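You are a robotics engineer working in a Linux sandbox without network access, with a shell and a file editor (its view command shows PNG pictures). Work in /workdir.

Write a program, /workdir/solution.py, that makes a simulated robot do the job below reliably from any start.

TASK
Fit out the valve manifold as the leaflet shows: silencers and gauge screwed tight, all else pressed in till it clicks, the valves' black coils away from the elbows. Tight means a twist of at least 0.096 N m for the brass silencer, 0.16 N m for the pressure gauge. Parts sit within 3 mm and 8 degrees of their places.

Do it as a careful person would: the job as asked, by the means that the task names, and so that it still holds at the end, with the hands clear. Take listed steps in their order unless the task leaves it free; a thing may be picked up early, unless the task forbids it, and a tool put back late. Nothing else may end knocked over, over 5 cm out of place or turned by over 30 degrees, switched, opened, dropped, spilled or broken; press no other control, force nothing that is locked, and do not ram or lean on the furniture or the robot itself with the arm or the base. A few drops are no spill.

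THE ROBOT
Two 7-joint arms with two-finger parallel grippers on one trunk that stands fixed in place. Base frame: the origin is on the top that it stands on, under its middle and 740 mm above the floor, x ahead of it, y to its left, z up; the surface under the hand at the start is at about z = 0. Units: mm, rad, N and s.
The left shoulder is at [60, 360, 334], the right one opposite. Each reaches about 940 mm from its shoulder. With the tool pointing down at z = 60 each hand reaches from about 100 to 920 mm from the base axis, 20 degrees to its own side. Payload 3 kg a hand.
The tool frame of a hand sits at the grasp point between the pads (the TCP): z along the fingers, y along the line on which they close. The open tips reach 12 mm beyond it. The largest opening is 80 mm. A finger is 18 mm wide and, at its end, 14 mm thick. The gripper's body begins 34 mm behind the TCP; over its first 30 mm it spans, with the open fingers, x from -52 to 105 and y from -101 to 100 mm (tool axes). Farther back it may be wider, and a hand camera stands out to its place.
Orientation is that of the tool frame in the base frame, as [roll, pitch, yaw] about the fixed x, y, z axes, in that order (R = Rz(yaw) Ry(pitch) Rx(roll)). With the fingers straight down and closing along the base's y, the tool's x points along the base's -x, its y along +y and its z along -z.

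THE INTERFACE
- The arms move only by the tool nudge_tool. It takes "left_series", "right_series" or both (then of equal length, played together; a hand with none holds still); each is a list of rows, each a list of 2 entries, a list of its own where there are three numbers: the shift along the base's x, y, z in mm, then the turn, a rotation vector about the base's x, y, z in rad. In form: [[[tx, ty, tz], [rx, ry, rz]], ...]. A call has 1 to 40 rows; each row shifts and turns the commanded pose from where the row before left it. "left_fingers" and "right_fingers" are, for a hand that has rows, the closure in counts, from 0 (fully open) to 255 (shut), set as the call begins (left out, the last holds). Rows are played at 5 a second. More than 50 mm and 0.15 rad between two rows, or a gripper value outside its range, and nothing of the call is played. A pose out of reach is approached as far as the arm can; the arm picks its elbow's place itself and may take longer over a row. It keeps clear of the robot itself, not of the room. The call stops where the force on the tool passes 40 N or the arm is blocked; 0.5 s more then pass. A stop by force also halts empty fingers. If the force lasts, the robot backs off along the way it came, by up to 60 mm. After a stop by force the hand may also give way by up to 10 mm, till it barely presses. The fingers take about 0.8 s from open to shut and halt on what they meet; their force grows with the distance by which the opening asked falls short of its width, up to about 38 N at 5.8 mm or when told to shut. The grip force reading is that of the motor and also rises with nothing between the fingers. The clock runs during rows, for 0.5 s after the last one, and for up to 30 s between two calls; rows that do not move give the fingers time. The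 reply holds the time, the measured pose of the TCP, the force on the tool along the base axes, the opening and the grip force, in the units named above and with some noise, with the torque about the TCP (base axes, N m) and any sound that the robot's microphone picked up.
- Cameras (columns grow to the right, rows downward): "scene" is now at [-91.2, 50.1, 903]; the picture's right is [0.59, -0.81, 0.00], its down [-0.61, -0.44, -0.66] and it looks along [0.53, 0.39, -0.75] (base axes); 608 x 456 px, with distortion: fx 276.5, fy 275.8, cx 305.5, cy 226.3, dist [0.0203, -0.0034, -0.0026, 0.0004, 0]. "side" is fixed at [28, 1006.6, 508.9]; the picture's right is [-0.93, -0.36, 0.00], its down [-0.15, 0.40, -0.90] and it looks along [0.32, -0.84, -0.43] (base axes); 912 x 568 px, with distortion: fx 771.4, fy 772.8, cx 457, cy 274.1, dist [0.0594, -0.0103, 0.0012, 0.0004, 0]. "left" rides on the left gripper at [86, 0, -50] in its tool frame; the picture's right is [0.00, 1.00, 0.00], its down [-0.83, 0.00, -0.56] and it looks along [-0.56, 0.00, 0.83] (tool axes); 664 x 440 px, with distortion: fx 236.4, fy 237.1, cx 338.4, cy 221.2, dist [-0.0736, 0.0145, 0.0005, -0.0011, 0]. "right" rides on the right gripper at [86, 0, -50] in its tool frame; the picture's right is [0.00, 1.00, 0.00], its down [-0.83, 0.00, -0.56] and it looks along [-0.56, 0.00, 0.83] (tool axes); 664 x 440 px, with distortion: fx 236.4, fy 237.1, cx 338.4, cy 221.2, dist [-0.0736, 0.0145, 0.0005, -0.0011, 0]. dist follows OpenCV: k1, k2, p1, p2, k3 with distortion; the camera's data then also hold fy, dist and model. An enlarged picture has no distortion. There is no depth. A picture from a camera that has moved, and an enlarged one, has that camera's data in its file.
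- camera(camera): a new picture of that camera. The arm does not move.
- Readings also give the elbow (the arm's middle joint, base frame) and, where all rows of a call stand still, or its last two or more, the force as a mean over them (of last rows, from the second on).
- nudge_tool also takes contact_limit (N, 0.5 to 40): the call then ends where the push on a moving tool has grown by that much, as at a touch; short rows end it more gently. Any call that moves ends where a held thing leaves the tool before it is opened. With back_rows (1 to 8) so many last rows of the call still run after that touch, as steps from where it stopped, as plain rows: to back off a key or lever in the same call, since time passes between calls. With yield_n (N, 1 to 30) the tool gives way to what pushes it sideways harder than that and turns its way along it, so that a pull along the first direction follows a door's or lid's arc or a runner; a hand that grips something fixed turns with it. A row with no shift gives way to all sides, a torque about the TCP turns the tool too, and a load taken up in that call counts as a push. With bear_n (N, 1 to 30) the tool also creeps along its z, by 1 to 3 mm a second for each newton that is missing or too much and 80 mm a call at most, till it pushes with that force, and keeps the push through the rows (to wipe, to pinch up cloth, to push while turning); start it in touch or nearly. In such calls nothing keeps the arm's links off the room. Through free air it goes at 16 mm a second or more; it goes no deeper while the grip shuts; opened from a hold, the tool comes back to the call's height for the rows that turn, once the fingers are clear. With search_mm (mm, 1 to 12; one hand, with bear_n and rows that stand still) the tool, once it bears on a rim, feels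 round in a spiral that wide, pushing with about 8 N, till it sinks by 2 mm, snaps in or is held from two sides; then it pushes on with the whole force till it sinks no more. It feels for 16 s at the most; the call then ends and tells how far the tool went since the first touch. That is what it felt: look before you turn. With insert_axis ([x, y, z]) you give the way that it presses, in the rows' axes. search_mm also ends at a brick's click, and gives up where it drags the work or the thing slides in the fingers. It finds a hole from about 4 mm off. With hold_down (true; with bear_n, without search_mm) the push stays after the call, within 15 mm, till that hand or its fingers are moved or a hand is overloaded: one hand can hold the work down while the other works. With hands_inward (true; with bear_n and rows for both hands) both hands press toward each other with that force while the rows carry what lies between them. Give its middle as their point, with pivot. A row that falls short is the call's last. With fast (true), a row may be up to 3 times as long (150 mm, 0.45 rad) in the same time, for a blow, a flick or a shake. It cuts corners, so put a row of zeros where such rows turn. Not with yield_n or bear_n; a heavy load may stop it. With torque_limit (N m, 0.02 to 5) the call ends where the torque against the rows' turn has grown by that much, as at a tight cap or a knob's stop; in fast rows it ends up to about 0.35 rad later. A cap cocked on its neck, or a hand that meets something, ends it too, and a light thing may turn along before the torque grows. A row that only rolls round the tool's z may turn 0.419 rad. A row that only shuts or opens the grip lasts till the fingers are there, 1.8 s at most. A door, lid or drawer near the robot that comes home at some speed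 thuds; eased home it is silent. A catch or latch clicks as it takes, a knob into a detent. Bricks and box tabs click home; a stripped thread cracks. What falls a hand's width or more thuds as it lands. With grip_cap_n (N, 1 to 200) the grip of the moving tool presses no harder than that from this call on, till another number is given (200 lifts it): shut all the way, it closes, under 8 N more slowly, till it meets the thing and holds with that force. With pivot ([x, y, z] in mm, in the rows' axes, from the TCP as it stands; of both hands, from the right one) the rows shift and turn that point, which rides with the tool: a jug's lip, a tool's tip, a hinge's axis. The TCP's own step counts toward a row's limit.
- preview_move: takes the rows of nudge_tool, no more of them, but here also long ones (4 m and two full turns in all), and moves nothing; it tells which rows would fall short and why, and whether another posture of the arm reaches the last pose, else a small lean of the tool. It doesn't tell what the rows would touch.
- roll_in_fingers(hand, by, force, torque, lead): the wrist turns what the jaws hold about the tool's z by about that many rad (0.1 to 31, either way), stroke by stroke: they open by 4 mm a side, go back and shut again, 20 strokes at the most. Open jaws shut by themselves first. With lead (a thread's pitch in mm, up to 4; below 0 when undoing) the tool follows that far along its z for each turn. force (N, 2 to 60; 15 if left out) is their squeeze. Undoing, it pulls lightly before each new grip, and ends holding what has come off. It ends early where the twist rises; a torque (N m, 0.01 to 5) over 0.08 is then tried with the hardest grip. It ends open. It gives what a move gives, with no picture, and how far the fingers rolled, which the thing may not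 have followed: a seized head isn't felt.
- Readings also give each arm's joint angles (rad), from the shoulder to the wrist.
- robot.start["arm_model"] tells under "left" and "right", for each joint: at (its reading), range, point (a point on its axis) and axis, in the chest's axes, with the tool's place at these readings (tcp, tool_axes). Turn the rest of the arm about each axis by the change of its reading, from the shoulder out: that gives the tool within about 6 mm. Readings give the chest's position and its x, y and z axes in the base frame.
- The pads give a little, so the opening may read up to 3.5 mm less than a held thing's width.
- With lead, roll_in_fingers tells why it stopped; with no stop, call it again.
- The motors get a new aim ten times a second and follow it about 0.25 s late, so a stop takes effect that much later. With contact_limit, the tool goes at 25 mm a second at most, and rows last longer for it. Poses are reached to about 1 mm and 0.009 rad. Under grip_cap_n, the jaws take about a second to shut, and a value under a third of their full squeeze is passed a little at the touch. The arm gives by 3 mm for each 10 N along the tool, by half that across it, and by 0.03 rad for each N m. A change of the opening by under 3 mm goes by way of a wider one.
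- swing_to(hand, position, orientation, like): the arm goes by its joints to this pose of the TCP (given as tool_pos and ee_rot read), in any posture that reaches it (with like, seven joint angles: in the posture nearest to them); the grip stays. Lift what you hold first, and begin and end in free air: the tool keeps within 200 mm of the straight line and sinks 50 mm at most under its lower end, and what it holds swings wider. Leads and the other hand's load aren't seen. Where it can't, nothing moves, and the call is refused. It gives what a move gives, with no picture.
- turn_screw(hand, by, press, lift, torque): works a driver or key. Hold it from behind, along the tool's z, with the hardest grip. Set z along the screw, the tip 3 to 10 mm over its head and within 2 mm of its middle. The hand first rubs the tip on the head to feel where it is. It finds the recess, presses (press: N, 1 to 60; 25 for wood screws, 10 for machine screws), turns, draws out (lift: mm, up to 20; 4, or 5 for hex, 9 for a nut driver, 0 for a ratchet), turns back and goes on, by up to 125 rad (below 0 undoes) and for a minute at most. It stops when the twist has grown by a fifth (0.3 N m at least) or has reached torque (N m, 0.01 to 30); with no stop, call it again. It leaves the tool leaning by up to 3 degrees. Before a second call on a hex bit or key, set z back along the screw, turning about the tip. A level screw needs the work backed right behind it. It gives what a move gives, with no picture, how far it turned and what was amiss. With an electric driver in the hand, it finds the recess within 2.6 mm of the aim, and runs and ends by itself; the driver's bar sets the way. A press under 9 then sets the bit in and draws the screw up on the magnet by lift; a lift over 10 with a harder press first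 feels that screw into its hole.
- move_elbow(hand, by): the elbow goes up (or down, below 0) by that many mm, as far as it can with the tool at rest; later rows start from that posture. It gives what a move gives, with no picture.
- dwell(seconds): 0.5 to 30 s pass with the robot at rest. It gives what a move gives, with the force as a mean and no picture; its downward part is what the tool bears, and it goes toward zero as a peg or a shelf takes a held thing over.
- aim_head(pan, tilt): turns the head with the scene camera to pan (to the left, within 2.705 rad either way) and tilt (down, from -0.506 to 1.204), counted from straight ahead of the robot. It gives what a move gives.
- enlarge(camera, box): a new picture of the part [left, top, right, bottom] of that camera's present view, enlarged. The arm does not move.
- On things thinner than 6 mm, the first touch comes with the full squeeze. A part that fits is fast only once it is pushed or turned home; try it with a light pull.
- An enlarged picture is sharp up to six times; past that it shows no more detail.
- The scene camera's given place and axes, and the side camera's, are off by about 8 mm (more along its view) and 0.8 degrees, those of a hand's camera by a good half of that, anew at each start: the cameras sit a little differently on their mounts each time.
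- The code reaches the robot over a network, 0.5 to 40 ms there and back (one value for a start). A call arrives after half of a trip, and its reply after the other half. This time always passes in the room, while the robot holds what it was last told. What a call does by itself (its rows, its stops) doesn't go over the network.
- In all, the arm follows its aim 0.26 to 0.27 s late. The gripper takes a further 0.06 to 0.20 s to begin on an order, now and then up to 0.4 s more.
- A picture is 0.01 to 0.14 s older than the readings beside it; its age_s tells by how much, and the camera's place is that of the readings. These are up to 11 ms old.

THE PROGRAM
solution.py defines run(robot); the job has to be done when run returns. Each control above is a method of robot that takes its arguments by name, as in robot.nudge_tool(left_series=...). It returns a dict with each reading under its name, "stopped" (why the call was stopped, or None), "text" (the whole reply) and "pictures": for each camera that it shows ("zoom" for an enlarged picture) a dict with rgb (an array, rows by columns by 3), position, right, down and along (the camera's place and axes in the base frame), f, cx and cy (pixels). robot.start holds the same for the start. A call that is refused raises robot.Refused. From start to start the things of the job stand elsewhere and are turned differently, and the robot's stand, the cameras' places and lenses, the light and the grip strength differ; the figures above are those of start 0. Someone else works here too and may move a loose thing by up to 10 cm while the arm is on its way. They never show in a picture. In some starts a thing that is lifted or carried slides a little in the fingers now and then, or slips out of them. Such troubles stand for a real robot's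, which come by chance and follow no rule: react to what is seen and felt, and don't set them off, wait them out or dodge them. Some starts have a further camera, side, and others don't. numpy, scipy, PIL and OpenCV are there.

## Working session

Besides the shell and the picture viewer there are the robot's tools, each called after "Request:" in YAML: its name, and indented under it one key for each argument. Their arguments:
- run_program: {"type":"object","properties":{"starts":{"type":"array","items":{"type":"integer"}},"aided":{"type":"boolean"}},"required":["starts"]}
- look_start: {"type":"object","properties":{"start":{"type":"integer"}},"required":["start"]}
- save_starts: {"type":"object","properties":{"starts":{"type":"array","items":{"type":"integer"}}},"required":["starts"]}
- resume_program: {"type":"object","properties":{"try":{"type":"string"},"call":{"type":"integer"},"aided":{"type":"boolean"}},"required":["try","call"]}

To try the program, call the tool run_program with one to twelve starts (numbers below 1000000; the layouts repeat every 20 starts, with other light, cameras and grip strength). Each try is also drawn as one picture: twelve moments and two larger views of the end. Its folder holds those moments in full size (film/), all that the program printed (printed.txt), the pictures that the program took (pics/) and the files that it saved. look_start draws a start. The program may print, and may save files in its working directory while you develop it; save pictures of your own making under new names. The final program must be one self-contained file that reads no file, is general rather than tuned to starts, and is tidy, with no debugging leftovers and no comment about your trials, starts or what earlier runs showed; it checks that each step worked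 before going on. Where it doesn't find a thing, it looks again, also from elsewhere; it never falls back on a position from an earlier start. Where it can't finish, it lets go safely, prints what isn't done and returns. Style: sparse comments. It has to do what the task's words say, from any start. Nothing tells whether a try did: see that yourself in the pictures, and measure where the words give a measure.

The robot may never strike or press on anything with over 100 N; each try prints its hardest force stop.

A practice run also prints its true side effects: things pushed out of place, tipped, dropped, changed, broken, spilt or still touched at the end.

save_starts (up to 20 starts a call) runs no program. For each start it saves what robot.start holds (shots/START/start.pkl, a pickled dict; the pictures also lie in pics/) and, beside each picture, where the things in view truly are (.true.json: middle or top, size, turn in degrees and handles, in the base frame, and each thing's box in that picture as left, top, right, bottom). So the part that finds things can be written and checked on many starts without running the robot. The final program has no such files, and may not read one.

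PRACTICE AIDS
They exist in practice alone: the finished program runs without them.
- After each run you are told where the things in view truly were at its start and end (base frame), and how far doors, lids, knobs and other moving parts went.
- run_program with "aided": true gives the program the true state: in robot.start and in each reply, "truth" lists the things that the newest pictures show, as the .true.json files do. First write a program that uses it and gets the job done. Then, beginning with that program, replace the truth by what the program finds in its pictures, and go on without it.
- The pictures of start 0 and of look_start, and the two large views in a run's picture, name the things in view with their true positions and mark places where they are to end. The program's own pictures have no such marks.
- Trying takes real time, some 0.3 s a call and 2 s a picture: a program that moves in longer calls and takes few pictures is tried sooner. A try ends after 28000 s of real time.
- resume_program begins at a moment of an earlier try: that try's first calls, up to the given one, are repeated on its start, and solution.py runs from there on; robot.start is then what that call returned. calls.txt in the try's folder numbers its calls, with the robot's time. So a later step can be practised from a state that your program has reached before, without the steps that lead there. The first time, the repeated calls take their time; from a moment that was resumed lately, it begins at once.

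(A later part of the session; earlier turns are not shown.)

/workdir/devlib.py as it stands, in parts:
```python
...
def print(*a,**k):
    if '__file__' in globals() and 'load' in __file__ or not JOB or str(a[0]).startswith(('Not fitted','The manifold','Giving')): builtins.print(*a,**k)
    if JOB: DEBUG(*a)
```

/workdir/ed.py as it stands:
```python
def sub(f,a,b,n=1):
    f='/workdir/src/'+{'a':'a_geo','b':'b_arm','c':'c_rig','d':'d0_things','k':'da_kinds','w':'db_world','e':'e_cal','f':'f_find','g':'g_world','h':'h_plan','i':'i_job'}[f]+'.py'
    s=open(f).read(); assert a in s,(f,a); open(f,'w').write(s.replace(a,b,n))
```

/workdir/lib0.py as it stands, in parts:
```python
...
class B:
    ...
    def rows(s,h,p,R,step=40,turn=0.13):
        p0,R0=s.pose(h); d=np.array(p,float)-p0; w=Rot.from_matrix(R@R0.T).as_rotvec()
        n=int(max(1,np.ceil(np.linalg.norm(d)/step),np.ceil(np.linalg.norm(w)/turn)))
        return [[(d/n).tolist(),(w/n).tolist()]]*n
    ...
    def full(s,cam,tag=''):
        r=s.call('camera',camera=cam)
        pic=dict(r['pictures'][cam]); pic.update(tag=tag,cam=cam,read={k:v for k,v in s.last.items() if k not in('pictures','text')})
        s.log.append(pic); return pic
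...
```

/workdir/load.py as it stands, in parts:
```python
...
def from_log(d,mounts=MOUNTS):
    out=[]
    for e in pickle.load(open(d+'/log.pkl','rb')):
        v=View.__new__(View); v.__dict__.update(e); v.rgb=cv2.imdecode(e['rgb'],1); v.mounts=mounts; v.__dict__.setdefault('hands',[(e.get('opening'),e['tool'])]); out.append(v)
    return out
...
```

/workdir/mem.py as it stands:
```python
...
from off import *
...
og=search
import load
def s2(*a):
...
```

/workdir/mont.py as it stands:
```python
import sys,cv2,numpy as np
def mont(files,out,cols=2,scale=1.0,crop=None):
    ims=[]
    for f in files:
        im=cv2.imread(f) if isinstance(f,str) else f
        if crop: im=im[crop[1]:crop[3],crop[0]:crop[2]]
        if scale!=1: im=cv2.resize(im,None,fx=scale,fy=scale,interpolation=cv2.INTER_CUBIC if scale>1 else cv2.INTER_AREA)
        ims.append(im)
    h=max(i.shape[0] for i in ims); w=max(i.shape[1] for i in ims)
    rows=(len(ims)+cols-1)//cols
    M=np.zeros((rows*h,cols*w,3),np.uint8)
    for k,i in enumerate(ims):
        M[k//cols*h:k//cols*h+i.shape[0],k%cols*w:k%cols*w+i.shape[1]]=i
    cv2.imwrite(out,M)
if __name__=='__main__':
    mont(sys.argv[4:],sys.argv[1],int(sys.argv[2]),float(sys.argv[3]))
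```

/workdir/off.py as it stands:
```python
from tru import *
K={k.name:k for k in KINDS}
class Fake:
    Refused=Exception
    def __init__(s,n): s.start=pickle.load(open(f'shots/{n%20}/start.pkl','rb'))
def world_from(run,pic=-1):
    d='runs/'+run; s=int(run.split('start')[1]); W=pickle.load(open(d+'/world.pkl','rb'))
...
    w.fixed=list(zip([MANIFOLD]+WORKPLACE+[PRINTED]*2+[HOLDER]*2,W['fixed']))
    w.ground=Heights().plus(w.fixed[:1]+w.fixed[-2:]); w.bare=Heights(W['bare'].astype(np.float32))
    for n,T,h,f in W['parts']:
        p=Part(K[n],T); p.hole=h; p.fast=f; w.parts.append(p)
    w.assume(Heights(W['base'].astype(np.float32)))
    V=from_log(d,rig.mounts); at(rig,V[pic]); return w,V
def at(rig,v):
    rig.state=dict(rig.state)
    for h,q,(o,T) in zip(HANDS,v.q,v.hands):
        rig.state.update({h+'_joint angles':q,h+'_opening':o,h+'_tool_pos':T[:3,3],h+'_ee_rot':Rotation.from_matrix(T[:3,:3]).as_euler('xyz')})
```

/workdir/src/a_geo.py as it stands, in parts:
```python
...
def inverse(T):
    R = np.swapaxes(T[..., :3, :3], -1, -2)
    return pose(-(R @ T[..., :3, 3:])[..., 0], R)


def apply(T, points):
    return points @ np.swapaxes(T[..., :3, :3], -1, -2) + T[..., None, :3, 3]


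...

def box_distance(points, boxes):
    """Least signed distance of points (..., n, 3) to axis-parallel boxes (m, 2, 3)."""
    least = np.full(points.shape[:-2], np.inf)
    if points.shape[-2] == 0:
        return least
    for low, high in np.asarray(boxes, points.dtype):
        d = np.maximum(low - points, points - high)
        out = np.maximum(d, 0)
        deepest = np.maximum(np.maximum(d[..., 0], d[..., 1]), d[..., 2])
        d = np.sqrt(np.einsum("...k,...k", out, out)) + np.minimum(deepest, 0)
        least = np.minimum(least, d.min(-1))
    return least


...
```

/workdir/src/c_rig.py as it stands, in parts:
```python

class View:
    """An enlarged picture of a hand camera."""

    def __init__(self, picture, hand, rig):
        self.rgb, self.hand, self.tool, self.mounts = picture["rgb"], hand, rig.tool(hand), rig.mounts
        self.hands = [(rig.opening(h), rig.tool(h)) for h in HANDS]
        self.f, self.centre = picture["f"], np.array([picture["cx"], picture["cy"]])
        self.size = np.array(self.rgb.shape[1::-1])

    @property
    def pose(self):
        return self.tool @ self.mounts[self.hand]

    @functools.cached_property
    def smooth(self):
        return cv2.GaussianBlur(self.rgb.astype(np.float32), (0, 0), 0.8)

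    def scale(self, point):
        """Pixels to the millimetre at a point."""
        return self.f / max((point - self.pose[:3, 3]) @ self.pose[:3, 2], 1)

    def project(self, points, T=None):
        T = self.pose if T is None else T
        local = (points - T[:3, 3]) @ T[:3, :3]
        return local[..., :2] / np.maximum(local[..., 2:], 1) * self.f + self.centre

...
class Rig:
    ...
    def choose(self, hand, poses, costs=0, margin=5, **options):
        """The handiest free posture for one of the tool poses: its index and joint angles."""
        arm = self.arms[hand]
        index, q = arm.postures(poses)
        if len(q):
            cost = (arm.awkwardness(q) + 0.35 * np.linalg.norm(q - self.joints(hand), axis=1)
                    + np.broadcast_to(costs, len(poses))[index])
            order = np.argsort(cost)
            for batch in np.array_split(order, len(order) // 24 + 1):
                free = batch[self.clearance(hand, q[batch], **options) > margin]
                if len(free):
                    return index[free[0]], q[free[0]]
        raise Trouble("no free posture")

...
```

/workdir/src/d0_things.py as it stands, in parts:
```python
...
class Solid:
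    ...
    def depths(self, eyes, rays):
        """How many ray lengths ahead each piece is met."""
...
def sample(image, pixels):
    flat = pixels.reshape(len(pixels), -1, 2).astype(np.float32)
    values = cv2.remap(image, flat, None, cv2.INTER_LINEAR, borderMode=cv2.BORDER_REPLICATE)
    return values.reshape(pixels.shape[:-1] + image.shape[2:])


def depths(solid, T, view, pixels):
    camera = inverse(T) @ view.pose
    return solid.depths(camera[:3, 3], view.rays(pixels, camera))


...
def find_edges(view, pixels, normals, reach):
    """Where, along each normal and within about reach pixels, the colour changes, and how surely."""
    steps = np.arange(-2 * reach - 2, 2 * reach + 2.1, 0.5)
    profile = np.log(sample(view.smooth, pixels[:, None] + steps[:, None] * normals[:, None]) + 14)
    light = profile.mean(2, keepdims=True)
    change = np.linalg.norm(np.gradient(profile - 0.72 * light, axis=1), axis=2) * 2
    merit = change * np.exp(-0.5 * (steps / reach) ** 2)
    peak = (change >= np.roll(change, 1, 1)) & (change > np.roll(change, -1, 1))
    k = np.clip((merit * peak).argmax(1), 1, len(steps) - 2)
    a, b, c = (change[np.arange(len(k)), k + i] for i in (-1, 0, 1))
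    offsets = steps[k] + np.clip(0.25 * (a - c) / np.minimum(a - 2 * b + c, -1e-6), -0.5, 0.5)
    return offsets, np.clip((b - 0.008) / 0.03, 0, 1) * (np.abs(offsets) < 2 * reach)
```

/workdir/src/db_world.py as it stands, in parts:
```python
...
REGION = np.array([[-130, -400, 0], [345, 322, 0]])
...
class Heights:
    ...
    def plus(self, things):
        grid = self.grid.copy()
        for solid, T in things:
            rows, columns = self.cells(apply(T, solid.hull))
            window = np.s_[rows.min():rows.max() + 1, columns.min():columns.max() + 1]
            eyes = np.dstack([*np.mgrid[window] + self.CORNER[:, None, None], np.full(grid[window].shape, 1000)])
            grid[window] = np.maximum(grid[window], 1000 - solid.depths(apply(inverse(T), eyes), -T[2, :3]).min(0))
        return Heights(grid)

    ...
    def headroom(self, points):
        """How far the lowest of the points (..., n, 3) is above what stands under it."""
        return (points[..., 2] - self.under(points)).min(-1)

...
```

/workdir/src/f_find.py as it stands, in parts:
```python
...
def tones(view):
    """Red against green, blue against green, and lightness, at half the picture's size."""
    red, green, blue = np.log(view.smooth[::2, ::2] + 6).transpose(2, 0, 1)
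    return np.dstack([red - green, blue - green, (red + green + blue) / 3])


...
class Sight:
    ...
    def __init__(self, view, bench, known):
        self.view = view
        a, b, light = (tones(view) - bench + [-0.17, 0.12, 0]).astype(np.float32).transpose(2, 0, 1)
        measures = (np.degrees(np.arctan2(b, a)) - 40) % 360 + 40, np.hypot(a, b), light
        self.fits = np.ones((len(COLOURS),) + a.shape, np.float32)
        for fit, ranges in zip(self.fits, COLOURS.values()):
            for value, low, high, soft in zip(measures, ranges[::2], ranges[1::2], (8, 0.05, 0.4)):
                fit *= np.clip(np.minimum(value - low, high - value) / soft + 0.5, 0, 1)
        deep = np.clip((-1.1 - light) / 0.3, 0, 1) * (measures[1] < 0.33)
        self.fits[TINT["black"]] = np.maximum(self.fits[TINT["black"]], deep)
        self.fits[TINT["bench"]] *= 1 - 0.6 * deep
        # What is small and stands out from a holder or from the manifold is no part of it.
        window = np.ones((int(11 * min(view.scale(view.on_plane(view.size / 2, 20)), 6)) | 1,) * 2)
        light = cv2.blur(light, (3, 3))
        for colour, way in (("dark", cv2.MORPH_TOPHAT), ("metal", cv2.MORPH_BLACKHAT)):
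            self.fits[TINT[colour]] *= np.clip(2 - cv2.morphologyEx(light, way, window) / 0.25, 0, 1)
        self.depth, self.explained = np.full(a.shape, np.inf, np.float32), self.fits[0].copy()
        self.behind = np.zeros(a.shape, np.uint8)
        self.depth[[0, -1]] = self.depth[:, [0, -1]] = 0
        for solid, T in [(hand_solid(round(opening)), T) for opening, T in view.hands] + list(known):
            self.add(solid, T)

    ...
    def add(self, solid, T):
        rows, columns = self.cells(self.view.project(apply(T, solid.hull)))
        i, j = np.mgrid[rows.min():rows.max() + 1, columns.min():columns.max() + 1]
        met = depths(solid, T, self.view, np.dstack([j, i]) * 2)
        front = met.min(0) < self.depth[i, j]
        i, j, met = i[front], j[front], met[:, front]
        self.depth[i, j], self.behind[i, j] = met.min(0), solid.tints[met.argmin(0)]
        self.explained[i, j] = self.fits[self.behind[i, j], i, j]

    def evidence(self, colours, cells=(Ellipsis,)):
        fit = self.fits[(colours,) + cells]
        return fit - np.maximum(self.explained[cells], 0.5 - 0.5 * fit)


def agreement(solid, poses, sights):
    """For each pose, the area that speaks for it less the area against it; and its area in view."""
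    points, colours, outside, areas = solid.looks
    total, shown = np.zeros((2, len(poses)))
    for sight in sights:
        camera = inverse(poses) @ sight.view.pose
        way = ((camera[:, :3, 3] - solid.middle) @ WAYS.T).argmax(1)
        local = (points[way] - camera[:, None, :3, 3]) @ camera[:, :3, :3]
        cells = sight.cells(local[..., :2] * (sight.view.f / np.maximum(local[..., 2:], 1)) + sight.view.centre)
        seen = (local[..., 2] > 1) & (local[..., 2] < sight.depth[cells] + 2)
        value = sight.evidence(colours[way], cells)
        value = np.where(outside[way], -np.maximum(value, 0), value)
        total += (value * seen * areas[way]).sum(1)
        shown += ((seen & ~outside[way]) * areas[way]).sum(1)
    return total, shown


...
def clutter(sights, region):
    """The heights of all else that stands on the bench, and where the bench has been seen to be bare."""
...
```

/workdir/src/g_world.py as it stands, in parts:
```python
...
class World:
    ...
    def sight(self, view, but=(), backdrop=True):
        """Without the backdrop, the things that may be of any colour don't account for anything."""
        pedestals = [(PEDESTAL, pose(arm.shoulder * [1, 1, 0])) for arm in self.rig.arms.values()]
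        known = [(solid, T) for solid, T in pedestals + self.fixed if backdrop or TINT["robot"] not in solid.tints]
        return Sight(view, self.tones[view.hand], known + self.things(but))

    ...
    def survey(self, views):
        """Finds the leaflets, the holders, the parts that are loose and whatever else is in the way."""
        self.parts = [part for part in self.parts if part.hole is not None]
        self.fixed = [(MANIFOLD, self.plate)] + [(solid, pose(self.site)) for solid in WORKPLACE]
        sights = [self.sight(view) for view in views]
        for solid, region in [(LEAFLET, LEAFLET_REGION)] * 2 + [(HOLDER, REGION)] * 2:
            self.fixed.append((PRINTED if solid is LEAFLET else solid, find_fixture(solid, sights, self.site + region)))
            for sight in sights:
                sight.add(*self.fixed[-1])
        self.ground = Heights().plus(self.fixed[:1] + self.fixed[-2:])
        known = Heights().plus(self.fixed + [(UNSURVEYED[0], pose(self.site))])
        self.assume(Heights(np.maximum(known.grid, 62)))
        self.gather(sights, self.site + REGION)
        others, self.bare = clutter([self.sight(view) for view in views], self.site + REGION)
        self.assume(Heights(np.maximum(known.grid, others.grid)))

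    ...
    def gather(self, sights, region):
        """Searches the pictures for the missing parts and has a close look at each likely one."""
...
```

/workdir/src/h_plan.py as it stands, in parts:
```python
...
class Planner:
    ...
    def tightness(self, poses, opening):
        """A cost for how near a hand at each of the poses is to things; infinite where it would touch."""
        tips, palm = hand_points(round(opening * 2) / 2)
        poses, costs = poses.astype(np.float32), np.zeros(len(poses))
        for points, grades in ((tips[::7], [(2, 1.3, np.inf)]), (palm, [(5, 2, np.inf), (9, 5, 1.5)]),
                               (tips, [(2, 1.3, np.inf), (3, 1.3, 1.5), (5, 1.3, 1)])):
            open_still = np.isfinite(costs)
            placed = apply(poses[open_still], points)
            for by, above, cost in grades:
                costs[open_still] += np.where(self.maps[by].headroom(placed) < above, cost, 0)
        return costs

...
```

```bash
cd /workdir && cat src/i_job.py devlib.py; cat mem.py dg
```

```text
# ---------------------------------------------------------------- the job

def unspun(kind, T, like):
    """The pose T of a round part, turned about its axis to match another."""
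    if kind.repeat == 360:
        return T
    return T @ pose(R=turn(Z, np.degrees(angle_about(T[:3, 2], T[:3, 0], like[:3, 0]))))


class Job:
    """One part at a time is held: by this hand, with this grip."""

    def __init__(self, robot):
        self.rig = Rig(robot)
        self.world = World(self.rig)
        self.part = self.hand = self.grip = self.lay_up = self.lost = self.visit = None
        self.looks, self.setbacks = [], 0

    def work(self):
        for attempt in range(3):
            with contextlib.suppress(Trouble):
                self.world.begin()
                break
        else:
            raise Hopeless("the manifold could not be measured")
        for _ in range(3):
            for kind, hole in STEPS:
                self.fit(kind, hole)
            if self.review():
                return

    def fit(self, kind, hole):
        """One step of the leaflet, from whatever state it is in."""
        for _ in range(30):
            standing = self.world.occupant(hole)
            if standing and standing.fast:
                return
            try:
                self.visit = None
                if self.part:
                    self.carry_on(hole)
                elif self.lost is not None:
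                    point, self.lost = self.lost, None
                    self.world.look_round(point)
                elif standing:
                    self.fasten(standing)
                else:
                    self.fetch(kind, hole)
            except (Trouble, ValueError) as trouble:
                print(f"{kind.name}: {trouble}")
                SAY("TROUBLE", trouble, "" if isinstance(trouble, Trouble) else __import__("traceback").format_exc())  # DEV
                save()  # DEV
                self.recover()
        raise Hopeless(f"the {kind.name} could not be fitted")

    def recover(self):
        """A part that is gone will be looked for; one that gives trouble twice will be put down."""
        if self.visit:
            self.world.mishaps.append(self.visit)
        if not self.part:
            return
        self.rig.set_fingers(self.hand, 0)
        self.looks, self.setbacks = [], self.setbacks + 1
        if self.rig.opening(self.hand) < 3:
            self.lost = self.rig.tool(self.hand)[:3, 3] * [1, 1, 0]
            self.world.parts.remove(self.part)
            self.release(30)
        elif self.setbacks > 1 and self.lay_up is None:
            self.lay_up = top_side(self.part.kind, self.grip)

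    def approach(self, visit, empty):
        """Brings a hand to the beginning of its path, with the other one out of the way."""
        self.visit = visit
        self.rig.park(OTHER[visit.hand])
        if empty:
            self.rig.set_fingers(visit.hand, visit.opening)
        self.rig.arrive(visit.hand, visit.path)

    # ---- holding

    def held_pose(self):
        return self.rig.tool(self.hand) @ inverse(self.grip.pose)

    def hold(self, part, hand, grip):
        self.part, self.hand, self.grip, self.looks, part.pose = part, hand, grip, [], None
        self.rig.loads = {hand: apply(inverse(grip.pose), part.kind.skin), OTHER[hand]: np.zeros((0, 3))}

    def release(self, opening):
        self.rig.loads[self.hand] = np.zeros((0, 3))
        self.part, self.lay_up, self.setbacks = None, None, 0
        self.rig.set_fingers(self.hand, opening)

    def held_sight(self, hand):
        return self.world.sight(self.rig.picture(hand, self.part.kind.centre(self.held_pose()), 120), backdrop=False)

    def glance(self, sight):
        """How the held part looks to its own hand's camera: a pose in the tool's frame and its mark."""
        tool = self.rig.tool(self.hand)
        T, merit = mark(self.part.kind, self.held_pose(), [sight], reaches=(3, 2, 1.2, 0.7, 0.5),
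                        stiffness=(0.7, 1.5, 0.7, 1, 1, 0.7), axes=tool[:3, :3])
        return inverse(tool) @ unspun(self.part.kind, T, self.held_pose()), merit

    def verify(self):
        """Whether the part still sits in the fingers as it was measured; if not, it is measured anew."""
        self.feel()
        TAG[0] = "glance"  # DEV
        if self.looks:
            T, merit = self.glance(self.held_sight(self.hand))
            SAY(" glance", merit, self.looks[-1][1], local(self.looks[-1][0], T, np.eye(3)))  # DEV
            if any(np.less(gap(T, U), (1.2, 3)).all() and merit > good - 0.3 for U, good in self.looks):
                return True
            self.looks.append((T, merit))
        self.show()
        self.measure()
        return False

    def feel(self):
        if self.rig.opening(self.hand) < 3:
            raise Trouble("the part has slipped out of the fingers")

    def show(self):
        """Brings the other hand's camera to the held part, and if need be the part to the middle."""
        rig, hand = self.rig, self.hand
        ways = np.array([direction(azimuth, tilt) for azimuth in range(0, 360, 20) for tilt in (50, 68)])
        for in_place in (True, False):
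            if not in_place:
                R = rig.tool(hand)[:3, :3]
                middle = np.array([pose([x, 0, 170], turn(Z, yaw) @ R) for x in (340, 400) for yaw in range(0, 360, 30)])
                rig.travel(hand, rig.choose(hand, middle)[1])
            local, centre = ways @ rig.tool(hand)[:3, :3], self.part.kind.centre(self.held_pose())
            costs = 4 * np.abs(np.abs(local[:, 1]) - 0.65) + 8 * np.maximum(-local[:, 2] - 0.45, 0)
            with contextlib.suppress(Trouble):
                return rig.face(OTHER[hand], centre, np.vstack([centre + ways[costs < 2] * far for far in (280, 350)]),
                                np.r_[costs[costs < 2], costs[costs < 2] + 1])
        raise Trouble("the other hand cannot look at the part")

    def measure(self):
        """Finds from both hands' cameras how the part sits in the fingers."""
        self.feel()
        kind, expected, tool = self.part.kind, self.held_pose(), self.rig.tool(self.hand)
        TAG[0] = "held"  # DEV
        sights = [self.held_sight(hand) for hand in (self.hand, OTHER[self.hand])]
        T, merit = fit_held(kind, expected, sights, tool)
        SAY("held", describe(kind, T), merit, self.rig.opening(self.hand))  # DEV
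        if merit < 0.7:
            raise Trouble("the part is not seen clearly in the fingers")
        T = unspun(kind, T, expected)
        unchanged = self.looks * bool(np.less(gap(expected, T), (0.7, 2)).all())
        self.hold(self.part, self.hand, Grip(inverse(T) @ tool, self.grip.width))
        self.looks = unchanged + [self.glance(sights[0])]

    def descend(self, visit):
        """Follows a visit's path down with empty fingers and shuts them."""
        rig, hand = self.rig, visit.hand
        rig.move(hand, visit.path[1], contact_limit=6)
        for _ in range(2):
            if gap(rig.tool(hand), visit.path[1])[0] < 38 and gap(rig.tool(hand), visit.path[2])[0] > 2:
                rig.move(hand, visit.path[2], speed=4, rest=1, contact_limit=4)
        if gap(rig.tool(hand), visit.path[2])[0] > 3:
            rig.move(hand, visit.path[0])
            raise Trouble("the fingers met something")
        rig.set_fingers(hand, 0)

    # ---- taking

    def fetch(self, kind, hole):
        """Takes the handiest part of a kind, or else a part that is in its way."""
        world = self.world
        world.complete(kind)
        visit, rough, part = min(((*Planner(world, part, hole).fetching(), part) for part in world.loose(kind)),
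                                 key=lambda option: option[0].cost)
        if visit.hand:
            return self.pick(part, visit, rough)
        for part in world.loose(kind):
            places = np.array([kind.centre(part.pose), world.seat(hole)[:3, 3]])
            near = sorted((other for other in world.loose() if other is not part),
                          key=lambda other: distances(apply(other.pose, other.kind.skin), places).min())
            for count, other in enumerate(near[:4], 1):
                if Planner(world, part, hole, near[:count]).fetching()[0].hand:
                    visit, rough = Planner(world, other).fetching()
                    if visit.hand:
                        return self.pick(other, visit, rough, aside=True)
        for part in world.loose(kind):
            world.inspect(part)
        raise Trouble("there is no room for the hand")

    def pick(self, part, visit, rough, aside=False):
        rig, world, hand, kind = self.rig, self.world, visit.hand, part.kind
        SAY("pick", describe(kind, part.pose), hand, visit.cost, visit.grip.width, visit.opening, tilt_of(visit.path[2]), rough, aside)  # DEV
        self.approach(visit, True)
        TAG[0] = "hover"  # DEV
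        seen = world.sight(rig.picture(hand, kind.centre(part.pose), 130), [part])
        T, merit = mark(kind, part.pose, [seen], stiffness=(1, 1, 3, 3, 3, 1))
        SAY(" hover", merit, local(part.pose, T, np.eye(3)))  # DEV
        if (merit < 0.95 or gap(T, part.pose)[0] > 2) and not part.doubted:
            return self.check(part)
        try:
            self.descend(visit)
        except Trouble:
            self.check(part)
            raise
        if rig.opening(hand) < 3:
            rig.set_fingers(hand, visit.opening)
            rig.move(hand, visit.path[0])
            self.check(part)
            raise Trouble("the fingers shut on nothing")
        up, width = part.pose[2, :3], rig.opening(hand) + 1
        self.hold(part, hand, Grip(inverse(part.pose) @ rig.tool(hand), width if rough else visit.grip.width))
        world.update()
        if rough or aside:
            self.lay_up = up if rough else top_side(kind, self.grip)
        rig.withdraw(hand, visit.path)
        rig.nudge(hand, max(rig.too_low(rig.aims[hand], width, rig.loads[hand]), 0) * Z)

    def check(self, part):
        """Has another close look at a loose part, which may have been moved."""
        before = part.pose
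        if self.world.inspect(part):
            part.doubted = gap(before, unspun(part.kind, part.pose, before))[0] < 2
        else:
            self.lost = part.kind.centre(before) * [1, 1, 0]

    # ---- the three ways on

    def carry_on(self, hole):
        if not self.looks and self.setbacks < 3:
            self.verify()
        planner = Planner(self.world, self.part, hole)
        if self.lay_up is None:
            seating = planner.seating(self.hand, self.grip)
            passing = planner.passing(self.hand, self.grip) if seating.cost > 6 else NO_WAY
            SAY("onward", seating.cost, passing.cost)  # DEV
            if seating.cost <= min(passing.cost, planner.detour):
                return self.insert(seating, hole)
            if passing.cost <= planner.detour:
                give, take = planner.meeting(self.hand, self.grip, passing.grip)
                if give.hand:
                    return self.hand_over(give, take)
            self.lay_up = top_side(self.part.kind, self.grip)
        self.put_down(planner.putting(self.hand, self.grip, self.lay_up))

    def put_down(self, visit):
        rig, part, hand = self.rig, self.part, self.hand
        if not visit.hand:
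            raise Trouble("no place to put the part down")
        SAY("put", visit.cost, visit.path[2][:3, 3])  # DEV
        self.approach(visit, False)
        if self.looks and not self.verify():
            return
        rig.move(hand, visit.path[1], contact_limit=6)
        if gap(rig.tool(hand), visit.path[1])[0] < 5:
            rig.move(hand, shifted(visit.path[2], -1.5 * Z), speed=3, rest=1, contact_limit=3)
        self.feel()
        rig.move(hand, rig.tool(hand))
        part.pose, part.moves, part.doubted = self.held_pose(), part.moves + 1, False
        self.release(max(visit.opening, rig.opening(hand) + 10))
        self.world.update()
        rig.move(hand, visit.path[1], speed=8)
        self.check(part)

    def hand_over(self, give, take):
        rig, giver, taker = self.rig, give.hand, take.hand
        SAY("pass", give.cost, take.grip.width, take.grip.pose[:3, 3], take.grip.pose[:3, 2])  # DEV
        self.approach(give, False)
        rig.set_fingers(taker, take.opening)
        try:
            rig.arrive(taker, take.path, hands_meet=True)
            self.measure()
            if pass_gap(self.grip, take.grip, 4) < 1:
                raise Trouble("the part has slid in the fingers")
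            self.descend(take._replace(path=drawn_back(self.held_pose() @ take.grip.pose, np.array([70, 35, 0]))))
            SAY(" taken", rig.opening(taker), rig.force(taker))  # DEV
            if abs(rig.opening(taker) + 1 - take.grip.width) > 4:
                rig.set_fingers(taker, take.opening)
                rig.move(taker, take.path[0])
                raise Trouble("the other hand did not get hold of the part")
            grip = Grip(inverse(self.held_pose()) @ rig.tool(taker), take.grip.width)
            rig.set_fingers(giver, give.opening)
            self.hold(self.part, taker, grip)
            rig.move(giver, drawn_back(rig.tool(giver), 70), speed=8)
            self.measure()
        finally:
            rig.park(OTHER[self.hand])

    def insert(self, visit, hole):
        rig, part, hand, kind = self.rig, self.part, self.hand, self.part.kind
        SAY("insert", hand, visit.cost, visit.opening, tilt_of(visit.path[2]), visit.grip.pose[:3, 3])  # DEV
        self.approach(visit, False)
        if not self.verify():
            return
        rig.go(hand, visit.path[1])
        seat = unspun(kind, self.world.seat(hole), self.held_pose())
        T = seat @ self.grip.pose
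        rig.go(hand, shifted(T, (kind.stem + 4) * Z), speed=8, rest=2)
        rig.clicked = False
        self.set_in(T)
        if not kind.torque:
            self.press(hand, (19, 25), T[2, 3])
        fast = coaxial(self.grip) and self.screw(hand, kind) if kind.torque else rig.clicked
        part.pose, part.hole = seat, hole
        self.release(max(visit.opening, rig.opening(hand)))
        self.confirm(part, visit, fast)

    def set_in(self, T):
        """Lowers the held part till its stem is in the hole; T is the tool's pose with the part seated."""
        rig, hand, kind = self.rig, self.hand, self.part.kind

        def sunk():
            return kind.stem - (rig.tool(hand)[2, 3] - T[2, 3])

        rig.move(hand, shifted(T, 4 * Z), speed=1.5, contact_limit=4)
        SAY(" lowered", sunk(), rig.force(hand))  # DEV
        if kind.torque or sunk() < 4:
            rig.bear(hand, 8, search_mm=4)
            SAY(" searched", sunk(), rig.force(hand), local(T, rig.tool(hand), np.eye(3)))  # DEV
        if rig.opening(hand) < 3 or sunk() < (1.5 if kind.torque else 4):
            rig.nudge(hand, 35 * Z, speed=8)
            raise Trouble("the part did not go into its hole")

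    def press(self, hand, forces, seated):
        """Presses down, giving way sideways, till it clicks; gives how far the tool is above its seated height."""
        rig = self.rig
        for force in forces:
            if not rig.clicked:
                rig.bear(hand, force, yield_n=2)
                SAY(" pressed", rig.force(hand), rig.tool(hand)[2, 3] - seated, rig.clicked)  # DEV
        high = rig.tool(hand)[2, 3] - seated
        rig.move(hand, rig.tool(hand), rest=1)
        return high

    def screw(self, hand, kind):
        """Rolls a part home; whether it came up tight."""
        for _ in range(10):
            stopped = self.rig.roll(hand, by=31, force=15, torque=1.3 * kind.torque, lead=kind.lead)
            if stopped:
                return "rose to the torque" in stopped
        return False

    # ---- in the hole

    def confirm(self, part, visit, fast):
        """Lifts the hand and looks how the part stands in its hole."""
        self.rig.withdraw(visit.hand, visit.path)
        TAG[0] = "judge"  # DEV
        self.judge(part, fast, [self.rig.picture(visit.hand, part.kind.centre(part.pose), 130)])

    def judge(self, part, fast, views):
        """A part counts as fast only if it is also seen to sit right; if it isn't seen, it counts as loose."""
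        world, kind, seat = self.world, part.kind, self.world.seat(part.hole)
        starts = [seat @ pose(up * Z, turn(Z, yaw)) for up in (0, 3, 6) for yaw in (0, 20, -20)]

        def faults(T):
            return np.greater([T[2, 3] - seat[2, 3], gap(seat, unspun(kind, T, seat))[1]], [2, 6])

        for close in (False, True):
            if close:
                views = [world.close_view(part, [])]
                views.append(world.close_view(part, views))
            sights = [world.sight(view, [part]) for view in views]
            T, merit = max((mark(kind, T, sights, stiffness=(20, 20, 0.3, 10, 10, 0.3)) for T in starts),
                           key=lambda fitted: fitted[1] - 0.12 * fast * faults(fitted[0]).any())
            SAY(" judged", describe(kind, T), merit, T[2, 3] - seat[2, 3], faults(T), fast)  # DEV
            right = merit > 0.6 and not faults(T).any()
            if right:
                break
        part.pose, part.fast = seat if fast and right else T, fast and right
        if merit < 0.6 or faults(T)[1]:
            part.hole = None
            self.check(part)
        world.update()

    def fasten(self, part):
        """Screws tight, or presses in with the fingertips, a part that stands in its hole."""
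        rig, kind = self.rig, part.kind
        visit = Planner(self.world, part, part.hole).fastening()
        if not visit.hand:
            raise Trouble("there is no room to fasten it")
        hand = visit.hand
        SAY("fasten", describe(kind, part.pose), hand, visit.cost)  # DEV
        part.tries[hand] += 1
        self.approach(visit, True)
        if kind.torque:
            self.descend(visit)
            fast = self.screw(hand, kind)
            rig.set_fingers(hand, visit.opening)
        else:
            rig.clicked = False
            rig.move(hand, shifted(visit.path[2], 2 * Z), speed=8, contact_limit=4)
            high = self.press(hand, (22, 30), (self.world.seat(part.hole) @ visit.grip.pose)[2, 3])
            fast = rig.clicked or part.tries.total() > 1 and high < 1.3
        self.confirm(part, visit, fast)

    def review(self):
        """Looks the whole manifold over once more; whether all is in place."""
        rig, world, views = self.rig, self.world, []
        hand = world.hands_for(world.site)[0]
        rig.park(OTHER[hand])
        TAG[0] = "review"  # DEV
        for y, azimuth in itertools.product((60, -40), (150, 300)):
            point = world.plate[:3, 3] + [0, y, 15]
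            eyes = np.array([point + direction(azimuth + off, 30) * 230 for off in (0, 30, -30, 60, -60)])
            with contextlib.suppress(Trouble):
                views.append(rig.look(hand, point, eyes, 230, np.arange(5) / 2))
        for part in [part for part in world.parts if part.fast]:
            with contextlib.suppress(Trouble):
                self.judge(part, True, views)
        return not self.undone()

    def undone(self):
        return [kind.name for kind, hole in STEPS if not getattr(self.world.occupant(hole), "fast", False)]

    def finish(self):
        with contextlib.suppress(Trouble):
            if self.part:
                up = top_side(self.part.kind, self.grip)
                self.put_down(Planner(self.world, self.part).putting(self.hand, self.grip, up))
        for hand in HANDS:
            with contextlib.suppress(Trouble):
                self.rig.park(hand)


def run(robot):
    job = Job(robot)
    JOB.append(job)  # DEV
    try:
        job.work()
    except Hopeless as reason:
        print(f"Giving up: {reason}.")
    finally:  # DEV
        save()  # DEV
    job.finish()
    print("Not fitted: " + ", ".join(job.undone()) if job.undone() else "The manifold is fitted out.")
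import pickle,time,json
np.set_printoptions(precision=2,suppress=True,linewidth=200)
LOG=[]; TAG=["-"]; TRUTH=[None]
def keep(v,tag,**k):
    d={a:b for a,b in v.__dict__.items() if a in('rgb','hand','tool','opening','hands','f','centre','size')}
    d['rgb']=cv2.imencode('.jpg',d['rgb'],[cv2.IMWRITE_JPEG_QUALITY,97,cv2.IMWRITE_JPEG_SAMPLING_FACTOR,cv2.IMWRITE_JPEG_SAMPLING_FACTOR_444])[1]; d.update(tag=tag,**k); LOG.append(d); return v
JOB=[]
def save():
    pickle.dump(LOG,open('log.pkl','wb'))
    if JOB:
        w=JOB[0].world; pickle.dump(dict(mounts=w.rig.mounts,plate=w.plate,tones=w.tones,fixed=[T for _,T in w.fixed or []],parts=[(p.kind.name,p.pose,p.hole,p.fast) for p in w.parts],base=None if w.base is None else w.base.grid.astype(np.float16),bare=None if w.bare is None else w.bare.grid>0),open('world.pkl','wb'))
MAN={0:(295,300),1:(245,150),2:(245,150),3:(295,150),4:(245,150),5:(245,150),6:(295,200),7:(295,200),8:(245,250),9:(295,200),10:(245,150),11:(295,250),12:(245,350),13:(245,150),14:(295,150),15:(245,200),16:(245,150),17:(295,150),18:(245,150),19:(245,250)}
LX=[435.0,413.6,496.3,536.5,512.0,454.5,359.7,451.1,441.6,377.6,543.1,457.5,326.3,523.1,515.4,413.7,330.0,530.8,534.2,435.5]
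LY=[518,525.1,452.8,307.9,434.7,406.6,396.3,497.9,505.7,496.1,395.2,528.6,473,309.4,338.4,523.9,420.7,305.8,428,511.4]
def which(robot): return int(np.argmin(np.hypot(np.array(LX)-robot.start['left_tool_pos'][0],np.array(LY)-robot.start['left_tool_pos'][1])))
T0=time.time()
def DEBUG(*a):
    def f(x): return f"{x:.2f}" if isinstance(x,(float,np.floating)) else str(x).replace('np.float64','').replace('np.float32','').replace('array','')
    with open('debug.txt','a') as o: __import__('builtins').print(f"{time.time()-T0:.0f} #{len(LOG)}",*map(f,a),file=o)
def local(A,B,axes):
    d=difference(A,B); return np.r_[d[:3]@axes,np.degrees(d[3:]@axes)].round(1)
LONG={'blue valve':'blue valve','orange valve':'orange valve','green valve':'green valve','blanking module':'blanking module','silencer':'brass silencer','gauge':'pressure gauge','elbow':'elbow connector','plug':'stop plug'}
def describe(kind,T):
    c=kind.centre(T)+(T[:3,0]*1.25 if kind.name=='elbow' else 0); tilt=np.degrees(np.arccos(np.clip(T[2,2],-1,1))); yaw=np.degrees(np.arctan2(T[1,0],T[0,0]))
    out=f"{kind.name} {c.round(1)} t{tilt:.1f} y{yaw:.0f}"
    ts=[t for t in (LOG[-1].get('truth') or [] if LOG else []) if t['name']==LONG[kind.name]]
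    if ts:
        t=min(ts,key=lambda t:np.linalg.norm(t['centre']-c)); out+=f" ERR{(c-t['centre']).round(1)} t{t.get('tilt')} y{(t.get('yaw',0)+270)%360-180:.0f}"
    return out
GAPS=[]
NCALL=[0]
def NOTE(name,args,r):
    NCALL[0]+=1
    extra={k:str(v)[:150] for k,v in r.items() if v is not None and ' times; ' not in k and 'allow a turn' not in k and not k.startswith(('left_','right_','chest','head','text','time','pictures','truth','arm_model'))}
    if extra:
        h='left' if args.get('hand')=='left' or 'left_series' in args else 'right'
        DEBUG("      call",NCALL[0],name,h,r.get(h+'_tool_pos'),r.get(h+'_contact_force'),r.get(h+'_wrist_torque'),r.get(h+'_opening'),extra)
def SAY(*a):
    DEBUG(f"[c{NCALL[0]}]",*a)
import builtins
def print(*a,**k):
    if '__file__' in globals() and 'load' in __file__ or not JOB or str(a[0]).startswith(('Not fitted','The manifold','Giving')): builtins.print(*a,**k)
    if JOB: DEBUG(*a)
import resource
import time; rss('bare')
import numpy; rss('np')
import cv2; rss('cv2')
from scipy import ndimage; from scipy.optimize import least_squares; from scipy.spatial import cKDTree; rss('scipy')
from off import *
rss('import')
w,V=world_from('027_start12'); V=[v for v in V if v.tag=='sweep' or v.tag=='-']; rss(f'world {len(V)}')
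w.parts=[]; World.inspect=lambda w,p:True
og=search
import load
def s2(*a):
    r=og(*a); rss(' '+a[0].name); return r
load.search=s2
w.survey(V); rss('survey')
P=Planner(w,w.loose(BLUE)[0],1); P.fetching(); rss('plan')
P=Planner(w,w.loose(ELBOW)[0],0); P.fetching(); rss('plan')
P.plan(lambda *a:0,True); rss('rough')
#!/bin/bash
# dg run [from] [count]
grep -v "hints\| times; \|allow a turn.*}$\|swing dev" runs/$1/debug.txt | sed 's/; the commanded pose [^'"'"']*//; s/the force on the tool changed by as much as was asked/LIMIT/' | cut -c1-${W:-200} | tail -n +${2:-1} | head -${3:-60}
```

```bash
cd /workdir && ls runs | tail -8; head -5 runs/027_start12/calls.txt; tail -2 runs/027_start12/calls.txt; python3 - <<'E'
import re,collections
for run in ('027_start12','024_start2','024_start11'):
    L=open(f'runs/{run}/calls.txt').read().splitlines()
    t0=0; S=collections.Counter(); N=collections.Counter()
    for l in L:
        m=re.match(r'\s*(\d+)\s+([\d.]+)\s*s?\s+(\w+)',l)
        if not m: continue
        t=float(m[2]); S[m[3]]+=t-t0; N[m[3]]+=1; t0=t
    print(run,t0,{k:(N[k],round(S[k])) for k in S})
E
```

```text
023_start11
024_start10
024_start11
024_start15
024_start2
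025_start19
026_start11
027_start12
1 2.3 s nudge_tool
2 3.2 s nudge_tool
3 6.9 s swing_to
4 8.7 s swing_to
5 10.2 s swing_to
1023 3526.5 s swing_to
1024 3529.0 s swing_to
027_start12 3529.0 {'nudge_tool': (322, 1041), 'swing_to': (448, 1689), 'enlarge': (243, 192), 'roll_in_fingers': (11, 607)}
024_start2 1714.4 {'nudge_tool': (252, 591), 'swing_to': (201, 686), 'enlarge': (163, 5), 'roll_in_fingers': (8, 433)}
024_start11 1638.2 {'nudge_tool': (232, 537), 'swing_to': (197, 654), 'enlarge': (162, 2), 'roll_in_fingers': (8, 444)}
```

```bash
cd /workdir && grep -n "not seen clearly" -B6 -A6 runs/027_start12/debug.txt | cut -c1-190 | head -50; cat load.py off.py
```

```text
308-6362 #196    held 0.46 0.90 [ 0.4 -0.3 -0.1  0.  -0.   0.1] [  8.8  -3.4   3.    4.3 -13.5   5.5]
309-6362 #196 [c833] held elbow [452.6 289.3  72.6] t62.5 y-143 ERR[ 4.6 -8.7 -0.4] t61 y-179 0.90 12.60
310-6363 #196 [c833] put 0.00 [272.27 119.04  22.94]
311-6390 #197 [c838]  glance 0.37 0.83 [ 0.5 -0.2 -0.2 -0.1 -0.   0.2]
312-6410 #199    held 0.21 0.34 [ 0.1 -0.3  0.  -0.  -0.   0.2] [ -0.3   1.4 -10.8  10.   42.5   2.2]
313-6410 #199 [c842] held elbow [280.2  98.8  84.4] t103.8 y76 ERR[7.2 3.8 6.4] t75 y-86 0.34 12.60
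314:6410 #199 elbow: the part is not seen clearly in the fingers
315:6410 #199 [c842] TROUBLE the part is not seen clearly in the fingers 
316-6425 #201    held 0.19 0.28 [ 0.1 -0.3  0.1 -0.1 -0.   0.2] [ 3.2  3.  -7.   8.7 28.8  9.5]
317-6425 #201 [c846] held elbow [279.1  96.3  81.3] t95.2 y59 ERR[6.1 1.3 3.3] t75 y-86 0.28 12.60
318:6425 #201 elbow: the part is not seen clearly in the fingers
319:6425 #201 [c846] TROUBLE the part is not seen clearly in the fingers 
320-6440 #203    held 0.22 0.42 [ 0.2 -0.3  0.1 -0.1 -0.   0.1] [  1.4   2.1 -11.4   6.4  46.7  10.5]
321-6440 #203 [c850] held elbow [280.1  97.5  85. ] t106.9 y69 ERR[7.1 2.5 7. ] t75 y-86 0.42 12.60
322:6440 #203 elbow: the part is not seen clearly in the fingers
323:6440 #203 [c850] TROUBLE the part is not seen clearly in the fingers 
324-6445 #203 [c851] put 0.01 [263.79 112.62  22.94]
325-6500 #205  seen elbow [275.8  88.8   7.2] t68.8 y-58 ERR[-0.2 -0.2  0.2] t69 y-55 1.64 2
326-6507 #205 [c865] pick elbow [275.8  88.8   7.2] t68.8 y-58 ERR[-0.2 -0.2  0.2] t69 y-55 right 5.86 14 27.00 38.77 False False
327-6525 #206 [c869]  hover 1.62 [ 0.1 -0.2  0.   0.  -0.   0.5]
328-6563 #208    held 1.30 1.31 [-0.5 -0.2  0.5  0.   0.  -0.1] [-0.5 -0.2  0.5 -0.1  0.  -0.3]
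329-6563 #208 [c879] held elbow [276.3  88.9  74.7] t68.8 y-58 ERR[-0.7 -0.1 -0.3] t69 y-55 1.30 13.00
import os; os.environ.setdefault('OMP_NUM_THREADS','1'); os.environ.setdefault('OPENBLAS_NUM_THREADS','1')
import glob,json,cv2,pickle,sys,time
for f in sorted(glob.glob('/workdir/src/*.py')):
    exec(compile(open(f).read(),f,'exec'))
np.set_printoptions(precision=2,suppress=True,linewidth=200)
exec(open('/workdir/devlib.py').read())
from mont import mont
MOUNTS={h:CAMERA for h in HANDS}
def from_pics(d,hands,mounts=MOUNTS):
    out=[]
    for f,h in zip(sorted(glob.glob(d+'/pics/*_zoom.png')),hands):
        p=json.load(open(f[:-3]+'json')); p['rgb']=cv2.imread(f)[...,::-1].copy()
        v=View(p,h,None,80,mounts); v.tool=pose(p['position'],Rotation.from_matrix(np.array([p['right'],p['down'],p['along']]).T).as_matrix())@inverse(CAMERA); out.append(v)
    return out
def from_log(d,mounts=MOUNTS):
    out=[]
    for e in pickle.load(open(d+'/log.pkl','rb')):
        v=View.__new__(View); v.__dict__.update(e); v.rgb=cv2.imdecode(e['rgb'],1); v.mounts=mounts; v.__dict__.setdefault('hands',[(e.get('opening'),e['tool'])]); out.append(v)
    return out
def bgr(v): return v.rgb[...,::-1].copy()

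def draw(im,v,solid,T,others=(),col=(0,255,0)):
    p,n,m=outline(solid,T,v,3)
    for x,y in v.project(apply(T,p)): cv2.circle(im,(int(x*16),int(y*16)),10,col,-1,cv2.LINE_AA,4)
    return im
def crop(im,v,p,mm,size=300):
    c=v.project(np.array(p,float)); s=v.f/np.linalg.norm(v.pose[:3,3]-p)*mm/size
    return cv2.warpAffine(im,np.array([[s,0,c[0]-s*size/2],[0,s,c[1]-s*size/2]]),(size,size),flags=cv2.INTER_LINEAR|cv2.WARP_INVERSE_MAP)
from tru import *
K={k.name:k for k in KINDS}
class Fake:
    Refused=Exception
    def __init__(s,n): s.start=pickle.load(open(f'shots/{n%20}/start.pkl','rb'))
def world_from(run,pic=-1):
    d='runs/'+run; s=int(run.split('start')[1]); W=pickle.load(open(d+'/world.pkl','rb'))
    rig=Rig(Fake(s)); w=World(rig); rig.mounts.update(W['mounts']); w.plate=W['plate']; w.site=w.plate[:3,3]*[1,1,0]; w.tones=W['tones']
    w.fixed=list(zip([MANIFOLD]+WORKPLACE+[PRINTED]*2+[HOLDER]*2,W['fixed']))
    w.ground=Heights().plus(w.fixed[:1]+w.fixed[-2:]); w.bare=Heights(W['bare'].astype(np.float32))
    for n,T,h,f in W['parts']:
        p=Part(K[n],T); p.hole=h; p.fast=f; w.parts.append(p)
    w.assume(Heights(W['base'].astype(np.float32)))
    V=from_log(d,rig.mounts); at(rig,V[pic]); return w,V
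def at(rig,v):
    rig.state=dict(rig.state)
    for h,q,(o,T) in zip(HANDS,v.q,v.hands):
        rig.state.update({h+'_joint angles':q,h+'_opening':o,h+'_tool_pos':T[:3,3],h+'_ee_rot':Rotation.from_matrix(T[:3,:3]).as_euler('xyz')})
```

```bash
cd /workdir && for r in 024_start2 024_start11 024_start10 024_start15 025_start19 026_start11 027_start12; do echo $r $(tail -1 runs/$r/debug.txt | cut -c1-80) $(tail -1 runs/$r/calls.txt); done; python3 - <<'E'
from load import *
V=from_log('runs/027_start12'); print(V[0].rgb.shape, len(V))
E
cat mock.py | head -80
```

```text
024_start2 1930 #163 The manifold is fitted out. 624 1714.4 s swing_to
024_start11 1829 #162 The manifold is fitted out. 599 1638.2 s swing_to
024_start10 2614 #215 Not fitted: plug 767 2238.9 s swing_to
024_start15 614 #67 Not fitted: silencer, silencer, gauge, blue valve, orange valve, blankin 139 280.8 s swing_to
025_start19 8 11.0 s camera
026_start11 1273 #0 call 45 nudge_tool right [315.2, 281.0, 64.9] [-0.2, -1.1, -0.7] [ 334 1123.7 s nudge_tool
027_start12 7215 #243 The manifold is fitted out. 1024 3529.0 s swing_to
(441, 664, 3) 243
from plan0 import *
import plan0, load
g=load.__dict__
class Mock:
    Refused=KeyboardInterrupt
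    def __init__(s,rig): s.rig=rig; s.start=rig.robot.start; s.st=dict(s.start); s.cmd={h:rig.tool(h) for h in HANDS}; s.want=None
    def put(s,h,T,q): s.st.update({h+'_joint angles':q,h+'_tool_pos':T[:3,3],h+'_ee_rot':Rotation.from_matrix(T[:3,:3]).as_euler('xyz')}); s.cmd[h]=T
    def rep(s,**k): return {**s.st,'stopped':None,**k}
    def swing_to(s,hand,position,orientation,like): s.put(hand,pose(position,Rotation.from_euler('xyz',orientation).as_matrix()),np.array(like)); return s.rep()
    def nudge_tool(s,**k):
        h='left' if 'left_series' in k else 'right'; T=s.cmd[h]; q=np.array(s.st[h+'_joint angles']); extra={}
        rows=k[h+'_series']
        if k.get('bear_n',0)>15: extra['heard']='snap'
        for r in rows:
            T=stepped(T,np.ravel(r)*1.); q1=s.rig.arms[h].follow(T[None],q[None])[0]
            if np.isnan(q1[0]): DEBUG('OUT OF REACH',h,T[:3,3],q)
            else: q=q1
        s.put(h,T,q)
        if h+'_fingers' in k:
            o=80*(1-k[h+'_fingers']/255); s.st[h+'_opening']=o if o>1 else s.want or 0
        return s.rep(**extra)
    def roll_in_fingers(s,**k): return s.rep(stopped='rose to the torque')
    def enlarge(s,camera,box): return {'pictures':{'zoom':s.start['pictures'][camera]}}
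g['keep']=lambda *a,**k:None; World.sight=lambda *a,**k:None; g['mark']=lambda k,T,*a,**o:(T,1.5-T[2,3]/1e3-abs(T[1,0])/10); g['fit_held']=lambda k,T,*a:(T,1.5)
def insp(w,p): w.close_view(p,[]); return True
World.inspect=insp; World.begin=lambda w:None; g['save']=lambda:None; g['NOTE']=lambda *a:None
od=Job.descend
def de(j,v): j.rig.robot.want=v.grip.width-1; od(j,v)
Job.descend=de
FAILS=[]
oroute=Rig.route
def route(r,h,goal,direct):
    t=time.time()
    try: return oroute(r,h,goal,direct)
    except Trouble:
        FAILS.append((h,goal,dict(r.state),dict(r.loads),r.floor.grid.astype(np.float16))); pickle.dump(FAILS[:6],open(f'/tmp/fails{s}.pkl','wb')); DEBUG('NOROUTE',h,r.joints(h),goal,r.joints(OTHER[h]),time.time()-t); raise
Rig.route=route
for s in map(int,sys.argv[1:] if __name__=='__main__' else []):
    w=world_of(s); j=Job(w.rig.robot); j.rig=w.rig; j.world=w; w.rig.robot=Mock(w.rig); out=[]; t0=time.time()
    g['DEBUG']=lambda *a:open(f'/tmp/mock{s}.txt','a').write(' '.join(map(str,a))+'\n'); DEBUG=g['DEBUG']; open(f'/tmp/mock{s}.txt','w')
    for h in HANDS: w.rig.robot.put(h,w.rig.arms[h].tcp(w.rig.PARKED[h])[0],w.rig.PARKED[h]); w.rig.aims[h]=w.rig.robot.cmd[h]
    w.rig.state=w.rig.robot.rep()
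    def say(*a):
        DEBUG(*a)
        if a[0]=='pick': out.append('\n  '[:0]+a[1].split()[0][:3]+a[2][0]+'R'*a[7]+'A'*a[8])
        if a[0] in('pass','put','fasten'): out.append(a[0])
        if a[0]=='TROUBLE': out.append(f'!{a[1]}!')
    g['SAY']=say; g['print']=lambda *a:None
    try: j.work()
    except Hopeless as e: out=out[:40]+[str(e)]
    j.finish(); sys.stdout.write(f"{s} {time.time()-t0:.0f}s {' '.join(out)} {j.undone()}\n"); sys.stdout.flush()tail: cannot open 'runs/025_start19/debug.txt' for reading: No such file or directory
```

```bash
cd /workdir && cp -r src /tmp/src_ctx8 && python3 - <<'E'
from ed import sub
# memory
sub('c','''class View:
''','''
@functools.lru_cache(maxsize=8)
def smoothed(view):
    return cv2.GaussianBlur(view.rgb.astype(np.float32), (0, 0), 0.8)


class View:
''')
sub('c','''    @functools.cached_property
    def smooth(self):
        return cv2.GaussianBlur(self.rgb.astype(np.float32), (0, 0), 0.8)

''','')
sub('d','sample(view.smooth,','sample(smoothed(view),')
sub('f','np.log(view.smooth[::2, ::2] + 6)','np.log(smoothed(view)[::2, ::2] + 6)')
sub('f','''        self.behind = np.zeros(a.shape, np.uint8)
''','''        self.behind, self.fits = np.zeros(a.shape, np.uint8), (self.fits * 255 + 0.5).astype(np.uint8)
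''')
sub('f','self.explained[i, j] = self.fits[self.behind[i, j], i, j]','self.explained[i, j] = self.fits[self.behind[i, j], i, j] / 255')
sub('f','fit = self.fits[(colours,) + cells]','fit = self.fits[(colours,) + cells] / np.float32(255)')
sub('a','''def box_distance(''','''def batches(items, size):
    return np.array_split(items, len(items) // size + 1)


def box_distance(''')
sub('c','np.array_split(order, len(order) // 24 + 1)','batches(order, 24)')
sub('f','''    for sight in sights:
        camera = inverse(poses) @ sight.view.pose
''','''    for sight, rows in itertools.product(sights, batches(np.arange(len(poses)), 400)):
        camera = inverse(poses[rows]) @ sight.view.pose
''')
sub('f','''        total += (value * seen * areas[way]).sum(1)
        shown += ((seen''','''        total[rows] += (value * seen * areas[way]).sum(1)
        shown[rows] += ((seen''')
sub('h','''            open_still = np.isfinite(costs)
            placed = apply(poses[open_still], points)
            for by, above, cost in grades:
                costs[open_still] += np.where(self.maps[by].headroom(placed) < above, cost, 0)
''','''            for rows in batches(np.flatnonzero(np.isfinite(costs)), 100):
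                placed = apply(poses[rows], points)
                for by, above, cost in grades:
                    costs[rows] += np.where(self.maps[by].headroom(placed) < above, cost, 0)
''')
sub('w','''            window = np.s_[rows.min():rows.max() + 1, columns.min():columns.max() + 1]
            eyes = np.dstack([*np.mgrid[window] + self.CORNER[:, None, None], np.full(grid[window].shape, 1000)])
            grid[window] = np.maximum(grid[window], 1000 - solid.depths(apply(inverse(T), eyes), -T[2, :3]).min(0))
''','''            for strip in batches(np.arange(rows.min(), rows.max() + 1), 50):
                window = np.s_[strip[0]:strip[-1] + 1, columns.min():columns.max() + 1]
                eyes = np.dstack([*np.mgrid[window] + self.CORNER[:, None, None], np.full(grid[window].shape, 1000)])
                tops = 1000 - solid.depths(apply(inverse(T), eyes), -T[2, :3]).min(0)
                grid[window] = np.maximum(grid[window], tops)
''')
sub('g','''        self.gather(sights, self.site + REGION)
        others, self.bare = clutter([self.sight(view) for view in views], self.site + REGION)
''','''        self.gather(sights, self.site + REGION)
        others, self.bare = clutter(map(self.sight, views), self.site + REGION)
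''')
E
grep -n "smooth" src/*.py; python3 mem.py
```

```text
src/c_rig.py:4:def smoothed(view):
src/d0_things.py:125:    profile = np.log(sample(smoothed(view), pixels[:, None] + steps[:, None] * normals[:, None]) + 14)
src/f_find.py:10:    red, green, blue = np.log(smoothed(view)[::2, ::2] + 6).transpose(2, 0, 1)
bare 10 peak 10 0s
np 27 peak 27 0s
cv2 42 peak 42 0s
scipy 90 peak 89 1s
import 95 peak 95 2s
world 28 182 peak 360 3s
 silencer 266 peak 360 25s
 gauge 272 peak 360 32s
 blue valve 272 peak 360 37s
 orange valve 272 peak 360 41s
 blanking module 275 peak 360 55s
 green valve 275 peak 360 59s
 elbow 278 peak 360 70s
 plug 278 peak 360 75s
survey 344 peak 376 86s
plan 344 peak 376 89s
plan 344 peak 376 93s
rough 344 peak 376 100s
```

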